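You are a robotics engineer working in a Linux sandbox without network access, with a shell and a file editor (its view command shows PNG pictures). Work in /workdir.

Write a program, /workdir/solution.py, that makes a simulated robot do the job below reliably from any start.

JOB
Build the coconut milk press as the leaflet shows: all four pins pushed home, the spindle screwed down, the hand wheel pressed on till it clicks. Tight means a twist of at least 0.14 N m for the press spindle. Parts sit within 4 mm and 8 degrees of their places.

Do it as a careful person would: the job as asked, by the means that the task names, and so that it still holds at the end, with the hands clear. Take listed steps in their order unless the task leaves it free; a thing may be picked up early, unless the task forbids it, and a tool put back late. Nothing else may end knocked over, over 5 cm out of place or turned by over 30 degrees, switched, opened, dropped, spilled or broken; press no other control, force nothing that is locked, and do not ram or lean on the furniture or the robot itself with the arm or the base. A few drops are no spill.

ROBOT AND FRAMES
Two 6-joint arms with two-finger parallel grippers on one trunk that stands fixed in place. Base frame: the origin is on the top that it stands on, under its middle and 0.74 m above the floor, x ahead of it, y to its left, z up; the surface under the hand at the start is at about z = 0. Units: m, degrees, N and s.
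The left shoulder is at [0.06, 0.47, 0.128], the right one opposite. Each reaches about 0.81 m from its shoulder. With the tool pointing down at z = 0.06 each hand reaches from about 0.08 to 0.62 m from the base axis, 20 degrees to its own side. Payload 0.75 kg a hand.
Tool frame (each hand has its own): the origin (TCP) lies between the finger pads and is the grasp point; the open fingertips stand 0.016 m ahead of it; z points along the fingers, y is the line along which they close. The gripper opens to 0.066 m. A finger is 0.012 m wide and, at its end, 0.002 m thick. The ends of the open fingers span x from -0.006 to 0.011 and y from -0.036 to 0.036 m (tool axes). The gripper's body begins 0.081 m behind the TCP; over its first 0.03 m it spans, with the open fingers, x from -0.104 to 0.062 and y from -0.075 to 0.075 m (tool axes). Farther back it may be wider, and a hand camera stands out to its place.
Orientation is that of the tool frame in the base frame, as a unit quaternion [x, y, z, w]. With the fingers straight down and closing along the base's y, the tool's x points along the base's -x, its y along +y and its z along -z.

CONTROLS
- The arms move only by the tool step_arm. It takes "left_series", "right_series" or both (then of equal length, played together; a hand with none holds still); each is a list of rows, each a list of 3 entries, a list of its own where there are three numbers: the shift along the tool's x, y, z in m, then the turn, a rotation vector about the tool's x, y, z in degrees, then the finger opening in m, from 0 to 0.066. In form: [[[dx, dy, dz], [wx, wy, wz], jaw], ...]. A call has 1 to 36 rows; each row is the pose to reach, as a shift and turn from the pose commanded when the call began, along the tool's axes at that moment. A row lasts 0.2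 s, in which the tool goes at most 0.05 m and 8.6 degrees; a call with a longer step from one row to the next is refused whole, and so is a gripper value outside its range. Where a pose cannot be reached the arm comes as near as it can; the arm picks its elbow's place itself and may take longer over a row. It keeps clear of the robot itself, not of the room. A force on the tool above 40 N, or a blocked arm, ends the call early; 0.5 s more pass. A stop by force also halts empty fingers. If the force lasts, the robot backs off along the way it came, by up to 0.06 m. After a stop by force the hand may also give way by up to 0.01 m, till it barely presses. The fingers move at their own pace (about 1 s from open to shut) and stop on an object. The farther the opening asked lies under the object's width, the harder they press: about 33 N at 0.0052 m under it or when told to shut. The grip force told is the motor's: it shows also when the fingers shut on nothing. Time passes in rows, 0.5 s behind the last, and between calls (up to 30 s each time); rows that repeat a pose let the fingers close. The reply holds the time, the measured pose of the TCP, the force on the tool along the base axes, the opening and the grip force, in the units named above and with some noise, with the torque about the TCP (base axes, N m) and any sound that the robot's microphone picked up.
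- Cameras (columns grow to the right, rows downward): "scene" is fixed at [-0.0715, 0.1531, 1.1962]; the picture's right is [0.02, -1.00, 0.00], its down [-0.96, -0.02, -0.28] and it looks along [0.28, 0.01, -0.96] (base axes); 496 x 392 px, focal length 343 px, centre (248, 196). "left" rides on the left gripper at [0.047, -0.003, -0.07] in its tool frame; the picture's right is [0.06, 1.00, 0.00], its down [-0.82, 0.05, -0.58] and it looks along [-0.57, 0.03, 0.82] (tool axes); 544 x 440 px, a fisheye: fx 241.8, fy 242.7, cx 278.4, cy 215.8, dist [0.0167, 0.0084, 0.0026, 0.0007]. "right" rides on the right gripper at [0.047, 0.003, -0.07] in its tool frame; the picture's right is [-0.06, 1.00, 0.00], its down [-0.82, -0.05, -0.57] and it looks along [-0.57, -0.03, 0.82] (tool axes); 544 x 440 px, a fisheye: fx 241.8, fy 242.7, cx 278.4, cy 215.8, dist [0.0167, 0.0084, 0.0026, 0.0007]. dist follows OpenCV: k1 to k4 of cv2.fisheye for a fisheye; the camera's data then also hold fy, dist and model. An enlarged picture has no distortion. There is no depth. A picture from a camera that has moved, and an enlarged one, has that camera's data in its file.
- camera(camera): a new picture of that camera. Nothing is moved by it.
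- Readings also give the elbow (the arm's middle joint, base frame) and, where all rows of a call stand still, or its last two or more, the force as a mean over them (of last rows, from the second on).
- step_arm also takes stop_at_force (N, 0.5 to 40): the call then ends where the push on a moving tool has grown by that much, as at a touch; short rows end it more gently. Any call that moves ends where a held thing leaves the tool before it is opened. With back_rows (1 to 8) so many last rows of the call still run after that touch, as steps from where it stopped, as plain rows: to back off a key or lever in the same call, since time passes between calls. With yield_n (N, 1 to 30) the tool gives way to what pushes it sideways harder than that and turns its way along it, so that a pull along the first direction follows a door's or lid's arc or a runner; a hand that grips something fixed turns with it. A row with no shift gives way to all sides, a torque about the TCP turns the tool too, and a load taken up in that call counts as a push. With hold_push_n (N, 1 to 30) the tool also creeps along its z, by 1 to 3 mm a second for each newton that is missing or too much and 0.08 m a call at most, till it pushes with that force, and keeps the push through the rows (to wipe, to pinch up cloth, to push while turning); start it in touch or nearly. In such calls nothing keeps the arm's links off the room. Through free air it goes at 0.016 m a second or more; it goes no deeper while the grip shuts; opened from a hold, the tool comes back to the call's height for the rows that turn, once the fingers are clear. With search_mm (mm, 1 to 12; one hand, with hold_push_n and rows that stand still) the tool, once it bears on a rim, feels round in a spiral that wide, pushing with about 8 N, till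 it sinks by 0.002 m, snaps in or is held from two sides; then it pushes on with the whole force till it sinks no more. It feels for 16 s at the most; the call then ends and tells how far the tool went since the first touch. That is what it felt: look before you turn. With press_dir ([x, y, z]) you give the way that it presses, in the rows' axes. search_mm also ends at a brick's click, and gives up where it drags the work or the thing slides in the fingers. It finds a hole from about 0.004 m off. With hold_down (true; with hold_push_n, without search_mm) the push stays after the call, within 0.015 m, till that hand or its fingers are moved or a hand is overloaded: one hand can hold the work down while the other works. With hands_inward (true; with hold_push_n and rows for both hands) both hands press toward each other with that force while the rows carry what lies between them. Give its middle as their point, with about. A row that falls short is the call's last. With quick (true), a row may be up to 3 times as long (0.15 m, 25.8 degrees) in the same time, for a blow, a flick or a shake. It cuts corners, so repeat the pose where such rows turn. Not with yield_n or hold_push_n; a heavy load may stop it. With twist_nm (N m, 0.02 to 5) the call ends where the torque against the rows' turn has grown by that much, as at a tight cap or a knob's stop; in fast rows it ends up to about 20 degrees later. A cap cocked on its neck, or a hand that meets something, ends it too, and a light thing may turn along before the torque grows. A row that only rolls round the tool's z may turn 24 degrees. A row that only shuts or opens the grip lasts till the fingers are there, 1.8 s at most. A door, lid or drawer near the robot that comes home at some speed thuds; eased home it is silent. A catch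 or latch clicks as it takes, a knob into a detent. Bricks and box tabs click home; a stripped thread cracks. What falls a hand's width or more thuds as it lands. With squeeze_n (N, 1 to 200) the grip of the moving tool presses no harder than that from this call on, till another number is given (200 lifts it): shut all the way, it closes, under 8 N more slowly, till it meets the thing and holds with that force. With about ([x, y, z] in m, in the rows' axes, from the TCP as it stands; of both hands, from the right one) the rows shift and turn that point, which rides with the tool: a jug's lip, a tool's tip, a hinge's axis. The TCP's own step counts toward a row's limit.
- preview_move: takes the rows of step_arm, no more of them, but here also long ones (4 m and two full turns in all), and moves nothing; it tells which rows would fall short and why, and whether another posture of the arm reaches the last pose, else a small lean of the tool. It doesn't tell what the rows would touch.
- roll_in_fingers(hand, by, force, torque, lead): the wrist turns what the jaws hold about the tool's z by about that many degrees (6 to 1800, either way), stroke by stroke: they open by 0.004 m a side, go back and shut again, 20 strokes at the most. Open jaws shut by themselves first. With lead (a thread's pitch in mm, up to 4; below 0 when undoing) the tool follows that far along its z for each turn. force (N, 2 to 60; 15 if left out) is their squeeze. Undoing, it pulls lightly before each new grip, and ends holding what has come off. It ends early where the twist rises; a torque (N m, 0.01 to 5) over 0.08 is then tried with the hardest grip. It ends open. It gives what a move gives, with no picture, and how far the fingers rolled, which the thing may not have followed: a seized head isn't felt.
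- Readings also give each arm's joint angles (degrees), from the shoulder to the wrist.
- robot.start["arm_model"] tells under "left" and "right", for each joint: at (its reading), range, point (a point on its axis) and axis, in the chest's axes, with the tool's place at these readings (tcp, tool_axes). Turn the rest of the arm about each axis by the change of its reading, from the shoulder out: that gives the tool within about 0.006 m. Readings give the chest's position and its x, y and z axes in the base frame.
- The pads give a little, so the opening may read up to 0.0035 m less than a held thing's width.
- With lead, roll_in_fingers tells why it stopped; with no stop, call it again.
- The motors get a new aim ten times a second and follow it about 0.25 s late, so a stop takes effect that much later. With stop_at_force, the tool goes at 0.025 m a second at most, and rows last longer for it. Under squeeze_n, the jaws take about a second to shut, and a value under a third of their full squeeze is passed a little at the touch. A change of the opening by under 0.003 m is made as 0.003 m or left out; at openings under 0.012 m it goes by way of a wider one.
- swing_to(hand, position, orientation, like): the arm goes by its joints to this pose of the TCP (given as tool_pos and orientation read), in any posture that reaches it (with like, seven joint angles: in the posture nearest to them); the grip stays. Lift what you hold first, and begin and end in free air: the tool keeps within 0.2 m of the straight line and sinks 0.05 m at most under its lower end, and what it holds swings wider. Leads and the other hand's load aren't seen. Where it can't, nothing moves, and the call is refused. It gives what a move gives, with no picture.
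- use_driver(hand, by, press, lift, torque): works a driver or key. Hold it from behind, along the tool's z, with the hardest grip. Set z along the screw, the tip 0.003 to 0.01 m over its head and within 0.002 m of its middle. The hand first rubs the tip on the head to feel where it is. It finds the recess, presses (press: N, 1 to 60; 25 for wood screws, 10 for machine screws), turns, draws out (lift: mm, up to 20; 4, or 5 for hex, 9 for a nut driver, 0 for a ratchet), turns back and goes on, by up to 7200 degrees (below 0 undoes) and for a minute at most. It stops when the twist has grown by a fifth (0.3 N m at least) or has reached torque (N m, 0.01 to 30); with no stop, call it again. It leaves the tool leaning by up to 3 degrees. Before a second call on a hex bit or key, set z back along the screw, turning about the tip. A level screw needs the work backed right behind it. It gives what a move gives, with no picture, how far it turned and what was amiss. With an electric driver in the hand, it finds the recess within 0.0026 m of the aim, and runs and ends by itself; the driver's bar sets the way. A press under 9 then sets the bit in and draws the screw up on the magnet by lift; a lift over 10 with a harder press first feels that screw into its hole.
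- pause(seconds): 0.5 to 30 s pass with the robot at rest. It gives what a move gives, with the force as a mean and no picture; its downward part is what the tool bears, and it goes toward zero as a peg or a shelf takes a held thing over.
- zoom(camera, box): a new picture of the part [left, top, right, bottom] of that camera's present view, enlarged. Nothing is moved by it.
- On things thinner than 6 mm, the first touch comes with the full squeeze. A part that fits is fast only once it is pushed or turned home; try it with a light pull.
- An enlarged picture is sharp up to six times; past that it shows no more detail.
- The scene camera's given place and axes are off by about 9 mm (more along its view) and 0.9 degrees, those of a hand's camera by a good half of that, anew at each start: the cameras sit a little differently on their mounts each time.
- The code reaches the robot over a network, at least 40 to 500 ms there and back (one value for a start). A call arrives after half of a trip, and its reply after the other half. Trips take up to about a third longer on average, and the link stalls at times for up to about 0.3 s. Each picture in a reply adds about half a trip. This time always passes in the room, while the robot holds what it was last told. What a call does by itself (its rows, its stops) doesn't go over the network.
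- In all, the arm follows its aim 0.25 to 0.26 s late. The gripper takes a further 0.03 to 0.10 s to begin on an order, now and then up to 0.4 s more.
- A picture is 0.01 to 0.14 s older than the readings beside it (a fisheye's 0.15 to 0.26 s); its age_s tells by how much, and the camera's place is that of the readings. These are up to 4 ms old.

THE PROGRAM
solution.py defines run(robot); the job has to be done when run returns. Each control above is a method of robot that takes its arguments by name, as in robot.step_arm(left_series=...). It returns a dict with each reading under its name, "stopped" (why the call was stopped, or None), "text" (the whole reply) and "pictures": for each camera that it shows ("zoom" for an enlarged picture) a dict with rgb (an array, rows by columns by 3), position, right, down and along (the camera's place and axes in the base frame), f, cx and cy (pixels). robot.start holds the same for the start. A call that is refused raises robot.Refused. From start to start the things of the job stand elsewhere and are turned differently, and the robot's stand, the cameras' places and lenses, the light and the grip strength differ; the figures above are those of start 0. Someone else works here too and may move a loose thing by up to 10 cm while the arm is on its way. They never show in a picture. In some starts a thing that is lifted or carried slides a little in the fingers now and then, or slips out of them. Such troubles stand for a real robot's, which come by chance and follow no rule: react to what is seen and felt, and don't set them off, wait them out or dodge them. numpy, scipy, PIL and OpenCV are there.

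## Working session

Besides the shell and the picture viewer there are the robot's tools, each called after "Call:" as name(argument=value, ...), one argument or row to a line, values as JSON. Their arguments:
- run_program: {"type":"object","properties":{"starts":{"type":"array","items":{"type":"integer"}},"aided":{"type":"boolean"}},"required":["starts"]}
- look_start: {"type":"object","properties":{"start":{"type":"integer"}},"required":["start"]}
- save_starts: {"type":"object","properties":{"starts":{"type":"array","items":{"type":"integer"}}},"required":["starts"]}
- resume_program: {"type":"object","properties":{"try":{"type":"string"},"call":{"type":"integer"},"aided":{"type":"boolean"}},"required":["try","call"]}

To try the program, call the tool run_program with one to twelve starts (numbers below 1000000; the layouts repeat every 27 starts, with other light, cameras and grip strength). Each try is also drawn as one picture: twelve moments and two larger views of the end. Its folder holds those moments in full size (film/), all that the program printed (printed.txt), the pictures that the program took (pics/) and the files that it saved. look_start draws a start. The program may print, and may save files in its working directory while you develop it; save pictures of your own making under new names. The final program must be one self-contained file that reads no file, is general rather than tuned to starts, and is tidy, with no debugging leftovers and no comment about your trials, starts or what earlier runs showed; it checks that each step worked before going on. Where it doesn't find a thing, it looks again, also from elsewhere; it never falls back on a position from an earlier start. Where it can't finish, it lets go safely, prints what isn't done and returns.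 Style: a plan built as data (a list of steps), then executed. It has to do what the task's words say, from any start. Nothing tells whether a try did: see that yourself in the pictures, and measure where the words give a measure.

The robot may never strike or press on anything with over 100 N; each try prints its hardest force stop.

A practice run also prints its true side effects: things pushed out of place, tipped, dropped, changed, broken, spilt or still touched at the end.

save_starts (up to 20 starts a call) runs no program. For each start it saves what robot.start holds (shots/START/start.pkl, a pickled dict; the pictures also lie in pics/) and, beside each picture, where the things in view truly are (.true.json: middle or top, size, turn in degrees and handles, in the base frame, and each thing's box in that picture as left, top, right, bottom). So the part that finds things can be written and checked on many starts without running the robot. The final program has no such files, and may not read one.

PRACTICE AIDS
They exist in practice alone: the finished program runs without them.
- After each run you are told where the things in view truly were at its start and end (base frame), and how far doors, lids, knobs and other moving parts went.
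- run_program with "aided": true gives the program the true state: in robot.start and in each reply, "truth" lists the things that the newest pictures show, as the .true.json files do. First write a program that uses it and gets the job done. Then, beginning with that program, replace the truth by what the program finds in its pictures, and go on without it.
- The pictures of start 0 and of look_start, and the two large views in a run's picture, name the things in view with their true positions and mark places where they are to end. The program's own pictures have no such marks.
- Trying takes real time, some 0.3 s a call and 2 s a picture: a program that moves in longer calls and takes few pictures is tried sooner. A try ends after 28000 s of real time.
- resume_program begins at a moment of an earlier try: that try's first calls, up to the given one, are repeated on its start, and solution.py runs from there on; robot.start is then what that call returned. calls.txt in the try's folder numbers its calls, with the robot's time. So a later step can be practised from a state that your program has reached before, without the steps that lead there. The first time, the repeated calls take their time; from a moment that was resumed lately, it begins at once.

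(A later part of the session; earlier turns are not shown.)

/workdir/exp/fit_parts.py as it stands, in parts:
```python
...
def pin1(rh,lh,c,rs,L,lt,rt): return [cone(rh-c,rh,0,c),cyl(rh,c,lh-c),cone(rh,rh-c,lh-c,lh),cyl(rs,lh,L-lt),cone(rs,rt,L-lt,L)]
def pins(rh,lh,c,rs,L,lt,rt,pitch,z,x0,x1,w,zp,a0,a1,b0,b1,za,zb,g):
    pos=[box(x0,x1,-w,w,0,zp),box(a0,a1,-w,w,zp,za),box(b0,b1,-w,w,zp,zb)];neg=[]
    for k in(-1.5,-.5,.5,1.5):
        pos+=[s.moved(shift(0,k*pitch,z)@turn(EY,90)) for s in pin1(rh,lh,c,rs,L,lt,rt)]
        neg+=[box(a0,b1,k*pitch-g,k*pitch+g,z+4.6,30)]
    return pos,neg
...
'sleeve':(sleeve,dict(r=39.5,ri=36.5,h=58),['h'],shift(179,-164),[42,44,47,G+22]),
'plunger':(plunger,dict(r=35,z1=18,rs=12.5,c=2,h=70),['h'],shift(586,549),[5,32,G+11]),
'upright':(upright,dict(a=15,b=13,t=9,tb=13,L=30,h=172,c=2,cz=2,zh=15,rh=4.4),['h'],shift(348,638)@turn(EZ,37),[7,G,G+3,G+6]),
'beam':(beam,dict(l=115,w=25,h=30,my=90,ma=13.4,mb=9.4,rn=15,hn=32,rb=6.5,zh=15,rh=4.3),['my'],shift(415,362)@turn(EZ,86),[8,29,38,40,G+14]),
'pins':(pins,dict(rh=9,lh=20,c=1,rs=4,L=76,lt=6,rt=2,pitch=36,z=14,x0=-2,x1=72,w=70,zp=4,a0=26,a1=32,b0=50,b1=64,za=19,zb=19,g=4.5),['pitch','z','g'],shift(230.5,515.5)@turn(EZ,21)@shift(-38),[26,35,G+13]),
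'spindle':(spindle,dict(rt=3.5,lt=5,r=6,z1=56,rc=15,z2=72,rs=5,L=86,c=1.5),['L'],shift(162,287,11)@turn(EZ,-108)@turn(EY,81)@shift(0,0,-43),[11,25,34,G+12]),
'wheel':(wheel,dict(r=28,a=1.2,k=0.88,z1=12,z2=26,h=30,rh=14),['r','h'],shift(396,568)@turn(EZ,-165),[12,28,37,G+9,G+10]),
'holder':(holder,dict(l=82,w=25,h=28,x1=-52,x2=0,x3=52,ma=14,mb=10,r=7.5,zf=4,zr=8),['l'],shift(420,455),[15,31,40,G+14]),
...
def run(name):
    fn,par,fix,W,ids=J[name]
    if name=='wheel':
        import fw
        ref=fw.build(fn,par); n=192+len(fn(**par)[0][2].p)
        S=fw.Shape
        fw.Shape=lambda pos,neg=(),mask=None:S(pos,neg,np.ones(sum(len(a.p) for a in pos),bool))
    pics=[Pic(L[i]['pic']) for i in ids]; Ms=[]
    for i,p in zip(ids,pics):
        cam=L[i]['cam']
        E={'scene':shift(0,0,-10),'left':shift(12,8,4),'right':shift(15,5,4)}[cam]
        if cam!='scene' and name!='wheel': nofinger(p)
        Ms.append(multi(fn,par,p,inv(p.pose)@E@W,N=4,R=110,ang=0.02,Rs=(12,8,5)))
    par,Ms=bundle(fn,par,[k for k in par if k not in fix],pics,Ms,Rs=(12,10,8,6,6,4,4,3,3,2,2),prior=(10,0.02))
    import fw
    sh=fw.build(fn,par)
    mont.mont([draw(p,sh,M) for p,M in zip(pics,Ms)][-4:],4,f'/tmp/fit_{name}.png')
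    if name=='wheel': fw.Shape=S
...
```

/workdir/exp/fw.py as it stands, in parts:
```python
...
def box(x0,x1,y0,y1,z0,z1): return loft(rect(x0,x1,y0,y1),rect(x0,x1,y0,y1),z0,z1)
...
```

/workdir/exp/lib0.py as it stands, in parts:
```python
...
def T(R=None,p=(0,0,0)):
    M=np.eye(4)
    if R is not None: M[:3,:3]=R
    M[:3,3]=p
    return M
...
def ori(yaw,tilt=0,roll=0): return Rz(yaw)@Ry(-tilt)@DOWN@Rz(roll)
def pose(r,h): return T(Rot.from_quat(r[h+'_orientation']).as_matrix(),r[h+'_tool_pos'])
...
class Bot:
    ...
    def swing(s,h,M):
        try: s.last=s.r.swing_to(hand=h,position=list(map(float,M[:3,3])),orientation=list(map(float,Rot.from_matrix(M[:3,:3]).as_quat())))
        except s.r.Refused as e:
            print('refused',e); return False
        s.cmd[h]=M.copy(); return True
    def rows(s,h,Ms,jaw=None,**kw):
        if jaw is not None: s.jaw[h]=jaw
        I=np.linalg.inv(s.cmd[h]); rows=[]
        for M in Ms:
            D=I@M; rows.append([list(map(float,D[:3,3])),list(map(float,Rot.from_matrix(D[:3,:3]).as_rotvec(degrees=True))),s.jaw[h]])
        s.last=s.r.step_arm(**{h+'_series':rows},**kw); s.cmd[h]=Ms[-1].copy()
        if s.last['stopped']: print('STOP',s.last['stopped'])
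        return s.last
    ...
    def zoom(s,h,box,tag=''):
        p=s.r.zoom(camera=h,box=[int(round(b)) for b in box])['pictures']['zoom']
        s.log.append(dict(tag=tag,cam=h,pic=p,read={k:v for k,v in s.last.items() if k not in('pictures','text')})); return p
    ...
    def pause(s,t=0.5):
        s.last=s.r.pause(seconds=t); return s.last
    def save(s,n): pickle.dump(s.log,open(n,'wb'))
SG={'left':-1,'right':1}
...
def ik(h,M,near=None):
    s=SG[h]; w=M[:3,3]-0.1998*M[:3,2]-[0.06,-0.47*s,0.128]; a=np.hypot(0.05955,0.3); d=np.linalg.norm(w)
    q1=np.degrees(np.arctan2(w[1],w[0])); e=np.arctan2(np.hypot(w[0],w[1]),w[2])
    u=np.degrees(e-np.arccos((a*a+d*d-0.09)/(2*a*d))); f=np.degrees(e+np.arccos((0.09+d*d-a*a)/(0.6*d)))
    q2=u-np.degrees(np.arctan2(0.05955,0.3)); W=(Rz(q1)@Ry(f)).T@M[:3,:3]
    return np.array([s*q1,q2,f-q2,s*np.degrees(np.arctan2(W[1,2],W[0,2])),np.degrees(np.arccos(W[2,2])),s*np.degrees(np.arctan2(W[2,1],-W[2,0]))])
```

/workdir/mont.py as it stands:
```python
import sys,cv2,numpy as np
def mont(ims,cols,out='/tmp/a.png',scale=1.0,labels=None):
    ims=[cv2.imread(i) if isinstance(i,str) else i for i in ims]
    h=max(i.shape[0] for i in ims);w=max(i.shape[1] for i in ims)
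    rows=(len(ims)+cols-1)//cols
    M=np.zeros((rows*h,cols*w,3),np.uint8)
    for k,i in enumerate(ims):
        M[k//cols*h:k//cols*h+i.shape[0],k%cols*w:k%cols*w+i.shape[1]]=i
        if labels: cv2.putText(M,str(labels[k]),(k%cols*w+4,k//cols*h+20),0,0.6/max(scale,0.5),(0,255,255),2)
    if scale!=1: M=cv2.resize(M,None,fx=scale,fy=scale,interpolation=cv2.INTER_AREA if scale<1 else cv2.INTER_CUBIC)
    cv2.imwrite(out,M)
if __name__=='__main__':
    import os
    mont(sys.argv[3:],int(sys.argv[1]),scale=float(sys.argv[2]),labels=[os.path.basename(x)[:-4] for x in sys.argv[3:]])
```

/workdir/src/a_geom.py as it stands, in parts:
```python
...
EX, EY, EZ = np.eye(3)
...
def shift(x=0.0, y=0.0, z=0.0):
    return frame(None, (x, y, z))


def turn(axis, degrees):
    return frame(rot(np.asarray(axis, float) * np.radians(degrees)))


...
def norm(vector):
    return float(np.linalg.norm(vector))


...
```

View /tmp/b.png

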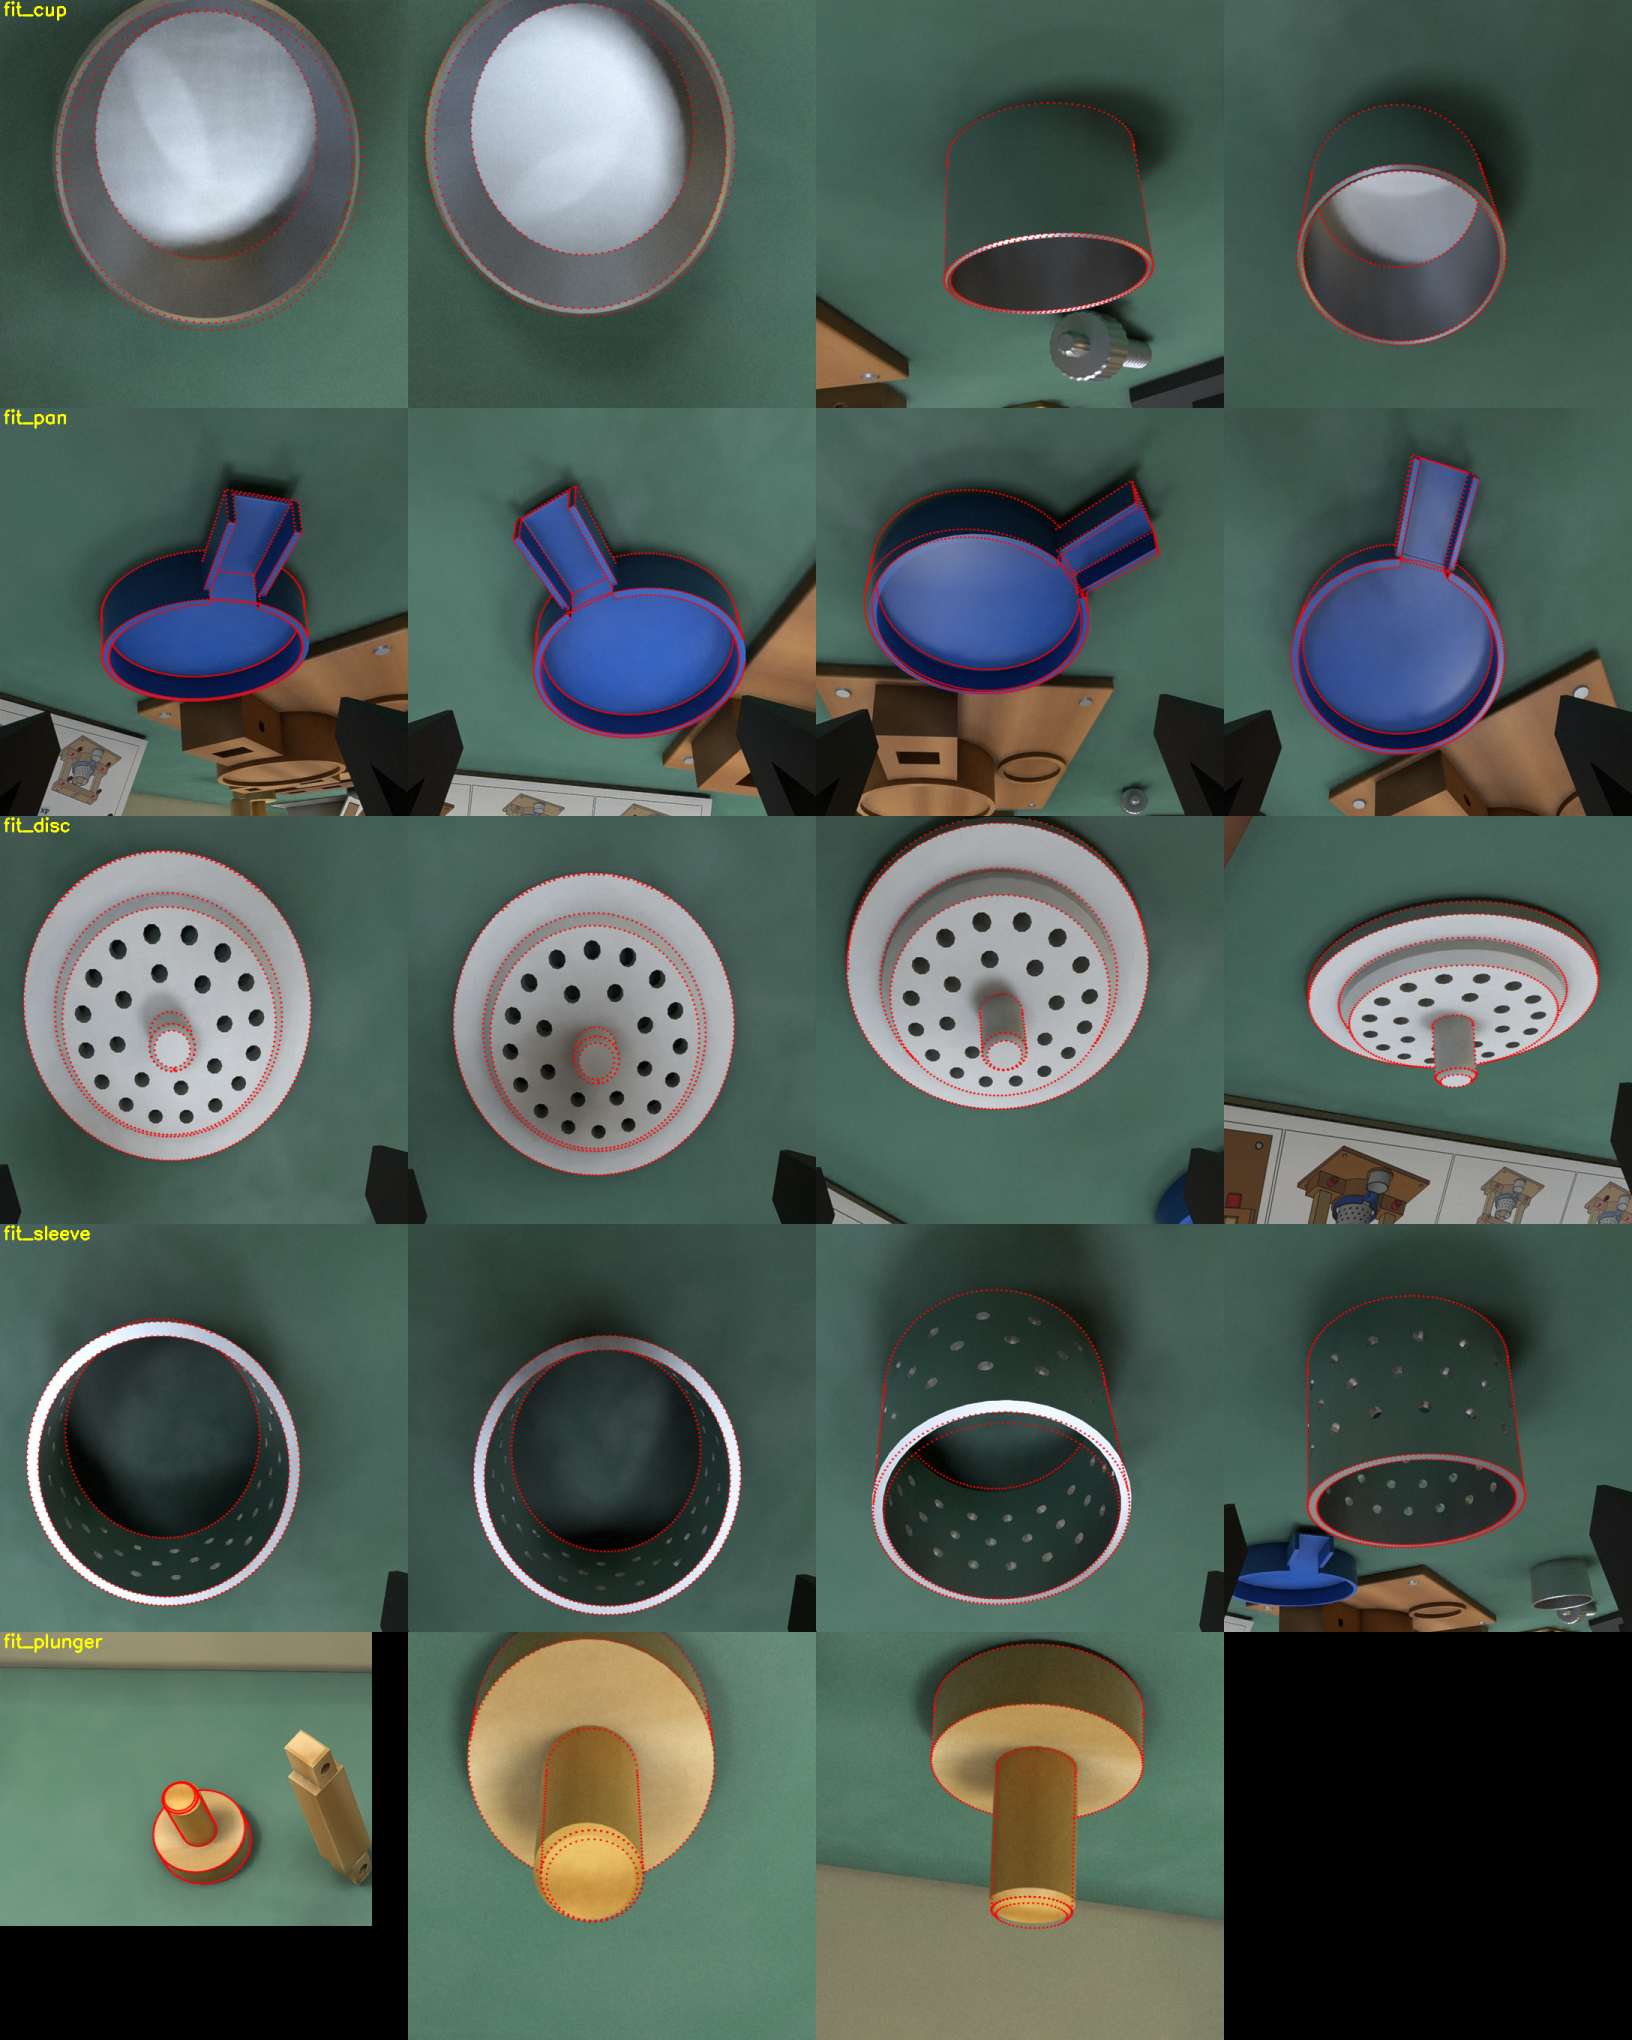

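View /tmp/a.png

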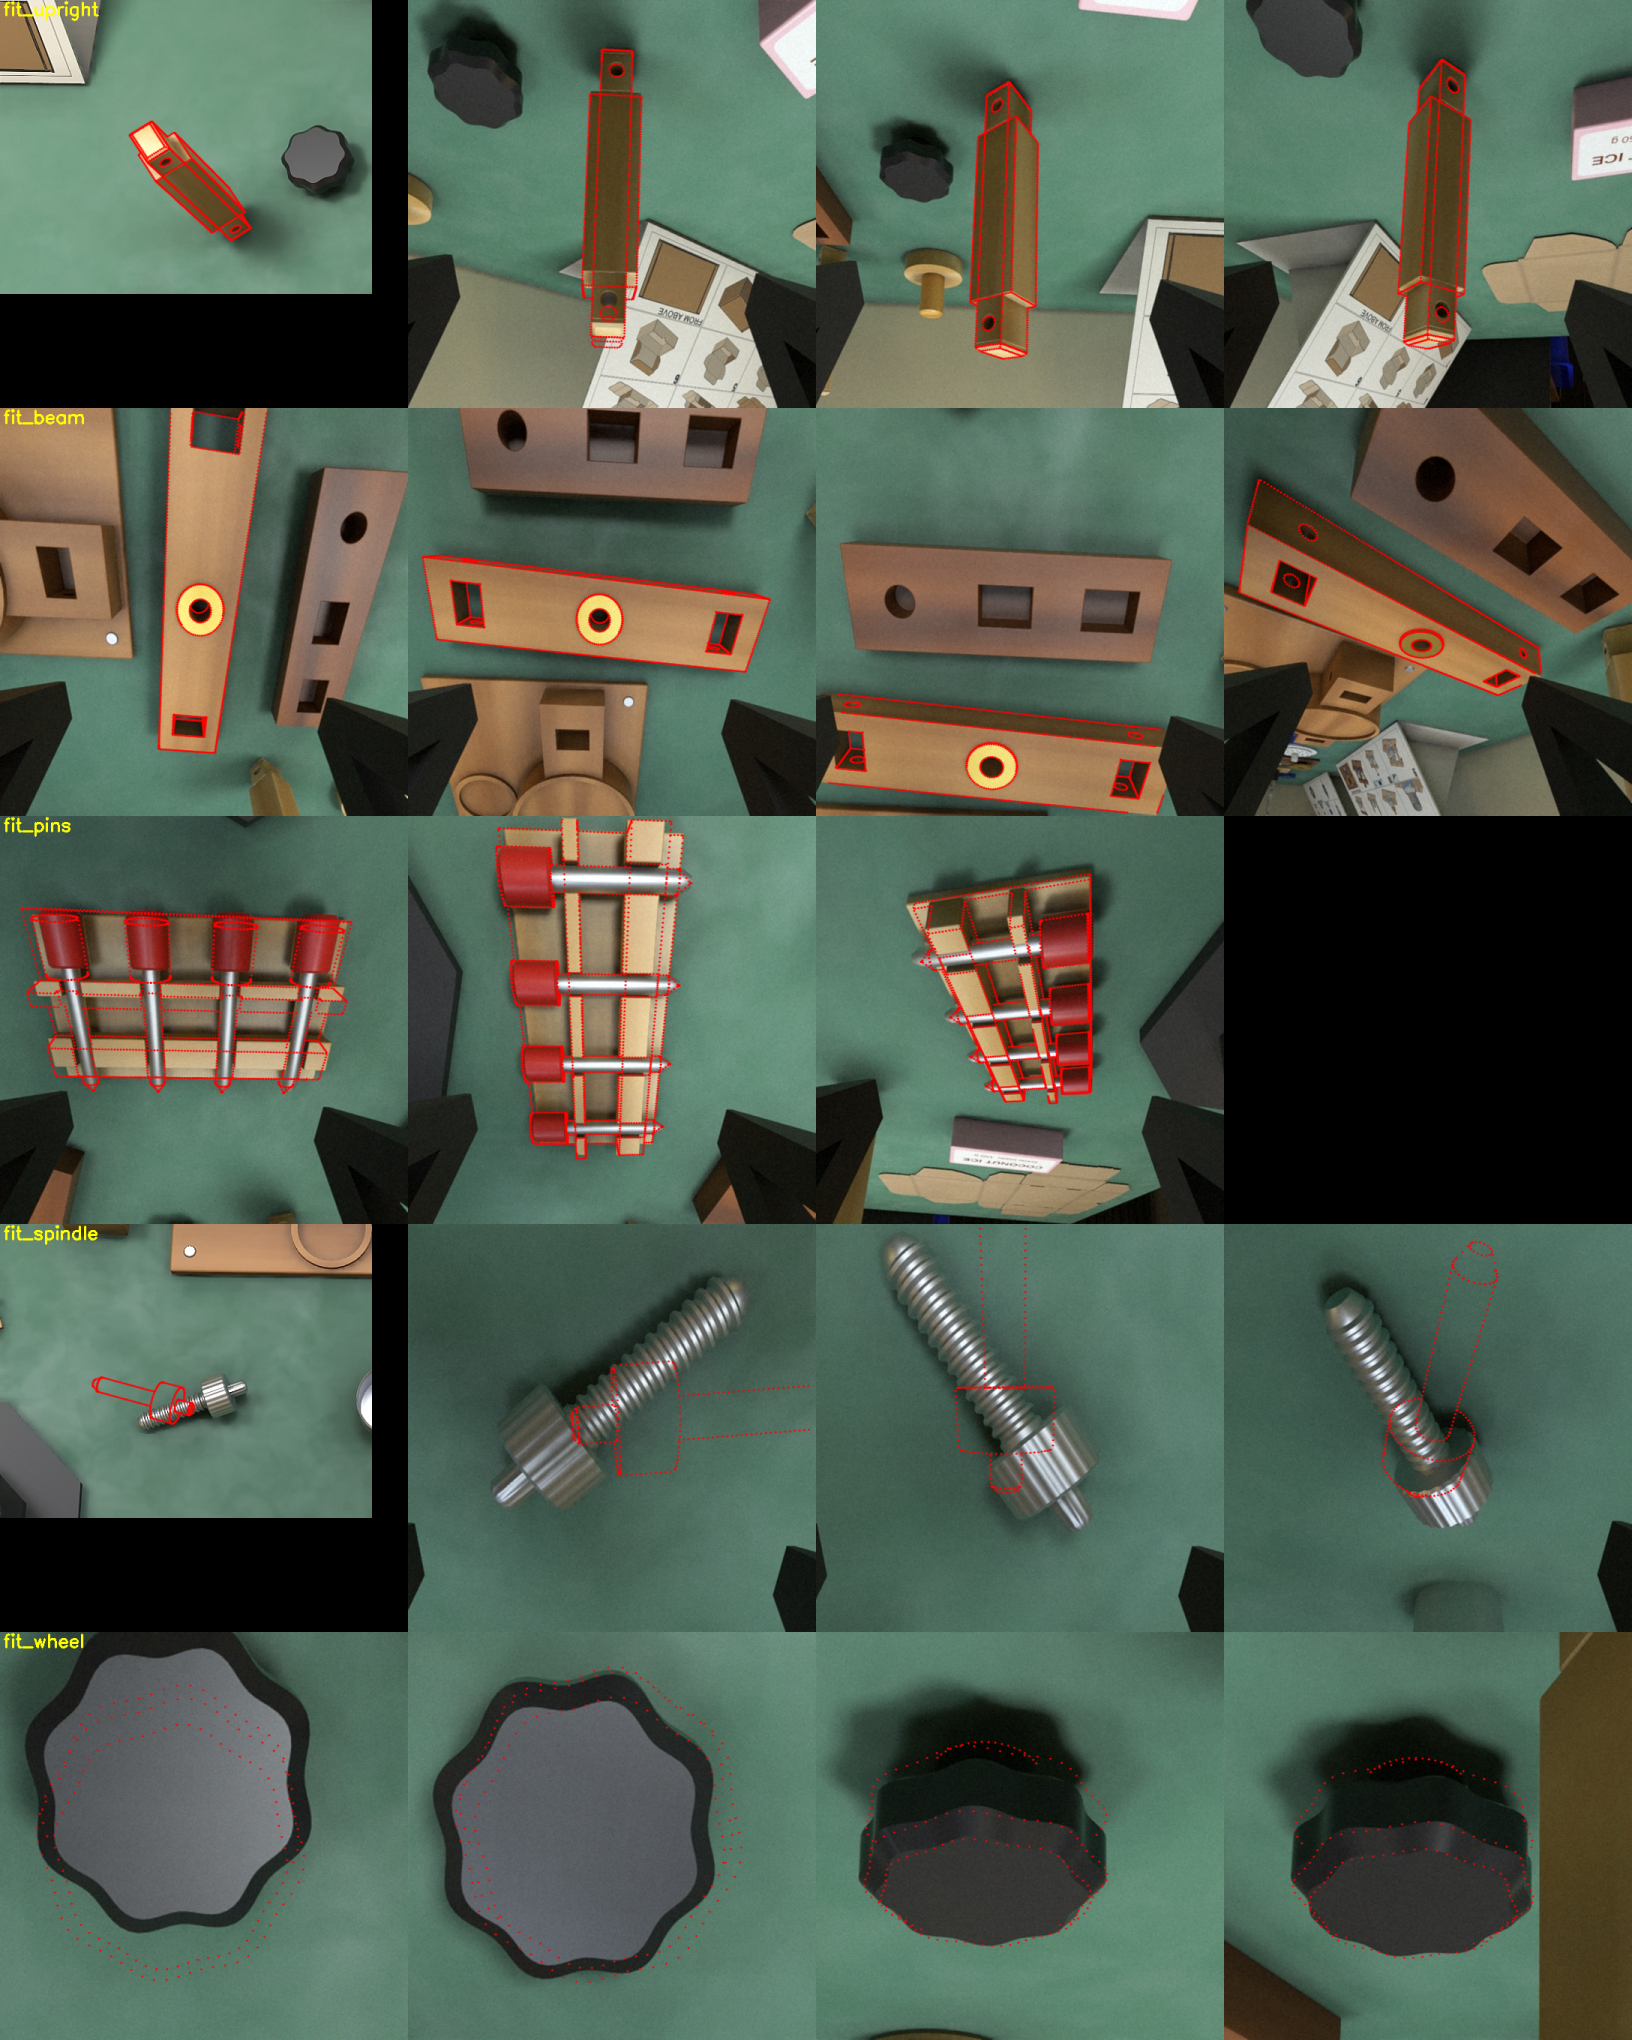

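```bash
cd /workdir
python3 - <<'E'
import re
s=open('/workdir/exp/fit_parts.py').read()
s=s.replace("turn(EZ,-108)@turn(EY,81)","turn(EZ,-72)@turn(EY,81)").replace("dict(rt=3.5,lt=5,r=6,z1=56,rc=15,z2=72,rs=5,L=86,c=1.5)","dict(rt=3.5,lt=5,r=6.5,z1=58,rc=15,z2=74,rs=4.5,L=86,c=1.5)")
s=s.replace("dict(r=35,z1=18,rs=12.5,c=2,h=70),['h']","dict(r=35,z1=19,rs=13,c=2,h=68),['r']")
s=s.replace("dict(r=28,a=1.2,k=0.88,z1=12,z2=26,h=30,rh=14),['r','h'],shift(396,568)@turn(EZ,-165)","dict(r=28,a=1.2,k=0.86,z1=14,z2=27,h=30,rh=14),['r','h'],shift(396,568)@turn(EZ,YAW)")
s=s.replace("G=49","G=49; import os; YAW=float(os.environ.get('YAW',0))")
s=s.replace("def pins(rh,lh,c,rs,L,lt,rt,pitch,z,x0,x1,w,zp,a0,a1,b0,b1,za,zb,g):\n    pos=[box(x0,x1,-w,w,0,zp),box(a0,a1,-w,w,zp,za),box(b0,b1,-w,w,zp,zb)];neg=[]","def pins(rh,lh,c,rs,L,lt,rt,pitch,z,x0,x1,w,zp,a0,a1,b0,b1,za,zb,g):\n    pos=[box(x0,x1,-w,w,0,zp),box(a0,a1,-w,w,zp,za),box(b0,b1,-w,w,zp,zb)];neg=[]")
s=s.replace("neg+=[box(a0,b1,k*pitch-g,k*pitch+g,z+4.6,30)]","pass")
s=s.replace("x0=-2,x1=72,w=70,zp=4,a0=26,a1=32,b0=50,b1=64,za=19,zb=19","x0=0,x1=72,w=70,zp=4,a0=24.5,a1=30,b0=50,b1=64,za=19,zb=19").replace("lt=6,rt=2,","lt=6,rt=2,").replace("['pitch','z','g']","['pitch','z','g','L']")
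s=s.replace("N=4,R=110,ang=0.02","N=12,R=110,ang=0.03")
open('/workdir/exp/fit_parts.py','w').write(s)
E
export OMP_NUM_THREADS=1 OPENBLAS_NUM_THREADS=1
(for y in -165 -150 -135; do YAW=$y python3 exp/fit_parts.py wheel; cp /tmp/fit_wheel.png /tmp/fit_wheel$y.png; done > /tmp/o1.txt 2>&1 &  python3 exp/fit_parts.py plunger pins spindle > /tmp/o2.txt 2>&1; wait); grep -v '^$' /tmp/o1.txt /tmp/o2.txt -h; python3 mont.py 1 0.7 /tmp/fit_{pins,spindle,wheel-150}.png
```

```text
wheel
a=1.00(0.04) k=0.87(0.00) z1=14.53(0.12) z2=26.42(0.10) rh=13.62(0.16)
n/mad [(153, 0.93), (20, 0.43), (39, 0.77), (86, 0.89), (77, 0.83)]
wheel
a=1.13(0.05) k=0.86(0.00) z1=12.94(0.20) z2=27.29(0.10) rh=13.91(0.15)
n/mad [(92, 0.81), (16, 0.69), (35, 0.49), (59, 1.23), (57, 0.62)]
wheel
a=1.24(0.04) k=0.86(0.00) z1=15.90(0.11) z2=26.37(0.09) rh=12.40(0.15)
n/mad [(161, 0.13), (20, 0.93), (39, 0.57), (87, 0.65), (107, 0.9)]
plunger
z1=19.10(0.07) rs=13.96(0.02) c=2.01(0.03) h=68.16(0.11)
n/mad [(477, 0.11), (435, 0.12), (448, 0.11)]
pins
rh=9.01(0.04) lh=18.71(0.06) c=0.01(0.03) rs=3.59(0.03) lt=6.62(0.20) rt=1.13(0.13) x0=-0.03(0.04) x1=72.22(0.09) w=70.46(0.06) zp=5.84(0.11) a0=23.72(0.05) a1=29.49(0.06) b0=48.07(0.06) b1=61.72(0.08) za=20.84(0.22) zb=20.16(0.15)
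n/mad [(1047, 0.35), (1523, 0.37), (1623, 0.53)]
spindle
rt=3.05(0.13) lt=5.39(0.12) r=5.88(0.04) z1=56.36(0.08) rc=14.39(0.06) z2=72.94(0.10) rs=4.46(0.09) c=4.09(0.15)
n/mad [(238, 0.5), (191, 0.36), (215, 0.28), (210, 0.71)]
```

View /tmp/a.png

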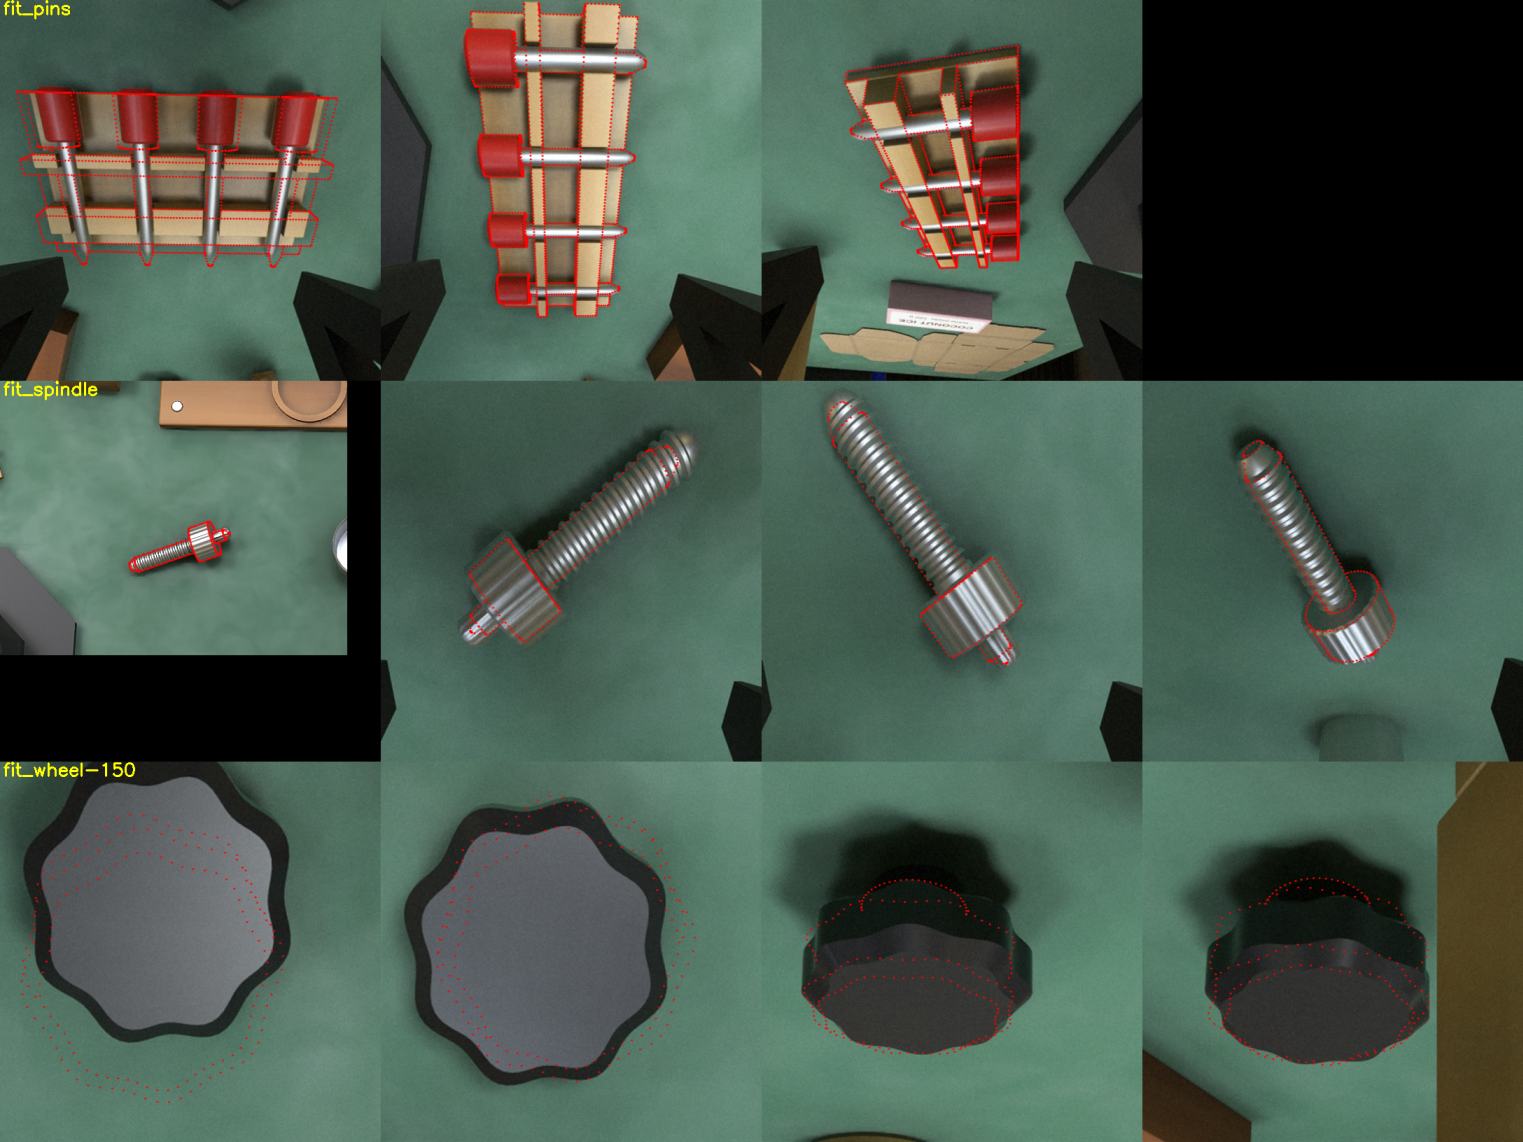

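```bash
cd /workdir
cat > exp/e3.py <<'E'
def run(robot):
    b=Bot(robot)
    H=[t for t in robot.start['truth'] if t['name']=='steel spindle']
    B=np.array([0.33,0.08+(H[0]['centre'][1]+0.545 if H else 0),0.03])
    b.swing('left',T(ori(70),[0.2,0.75,0.3])); b.swing('right',T(ori(-40),[0.3,-0.6,0.3]))
    b.at('scene',B,0.14,'base')
    rng=np.random.default_rng(1)
    for h in('left','right'):
        s=SG[h]; sh=np.array([0.06,-0.47*s,0.128])
        b.swing(h,T(ori(s*60,0),[0.18,-0.2*s,0.25]))
        for w in(0.066,0.044,0.022,0.004):
            b.rows(h,[b.cmd[h]],jaw=w); b.pause(1)
            b.zoom(h,[100,40,456,400],'fingers')
            for sg in(-1,1): b.at(h,(pose(b.last,h)@[0.002,sg*w/2,0.008,1])[:3],0.022,'tip')
        b.rows(h,[b.cmd[h]],jaw=0.066)
        n=0
        while n<16:
            az=np.degrees(np.arctan2(*(B-sh)[1::-1]))
            R=ori(az+rng.uniform(-50,50),rng.uniform(-10,60),rng.uniform(-130,130)*(rng.random()<.6)); C=T(R)@b.mount[h]
            d=C[:3,2]-rng.uniform(0.2,0.5)*C[:3,1]; d/=np.linalg.norm(d)
            p=B-rng.uniform(0.25,0.42)*d-C[:3,3]
            with np.errstate(invalid='ignore'): q=ik(h,T(R,p))
            if p[2]<0.235 or p[0]>0.38 or p[0]<0.12 or not np.isfinite(q).all() or q[2]<30 or q[2]>150 or abs(q[3])>80 or q[4]>118 or q[4]<15 or abs(q[5])>160 or d[2]>-0.45: continue
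            if not b.swing(h,T(R,p)): continue
            b.pause(1.5); b.at(h,B,0.16,'base'); n+=1
            r=b.last; print(h,(ik(h,b.cmd[h])-ik(h,pose(r,h))).round(2)); b.log[-1]['cmd']=b.cmd[h]
        b.swing(h,T(ori(0),[0.3,-0.47*s,0.3]))
    b.log.append(dict(tag='start',start=robot.start))
    b.save('log.pkl')
E
cat exp/lib0.py exp/e3.py > solution.py
```

```text
(no output)
```

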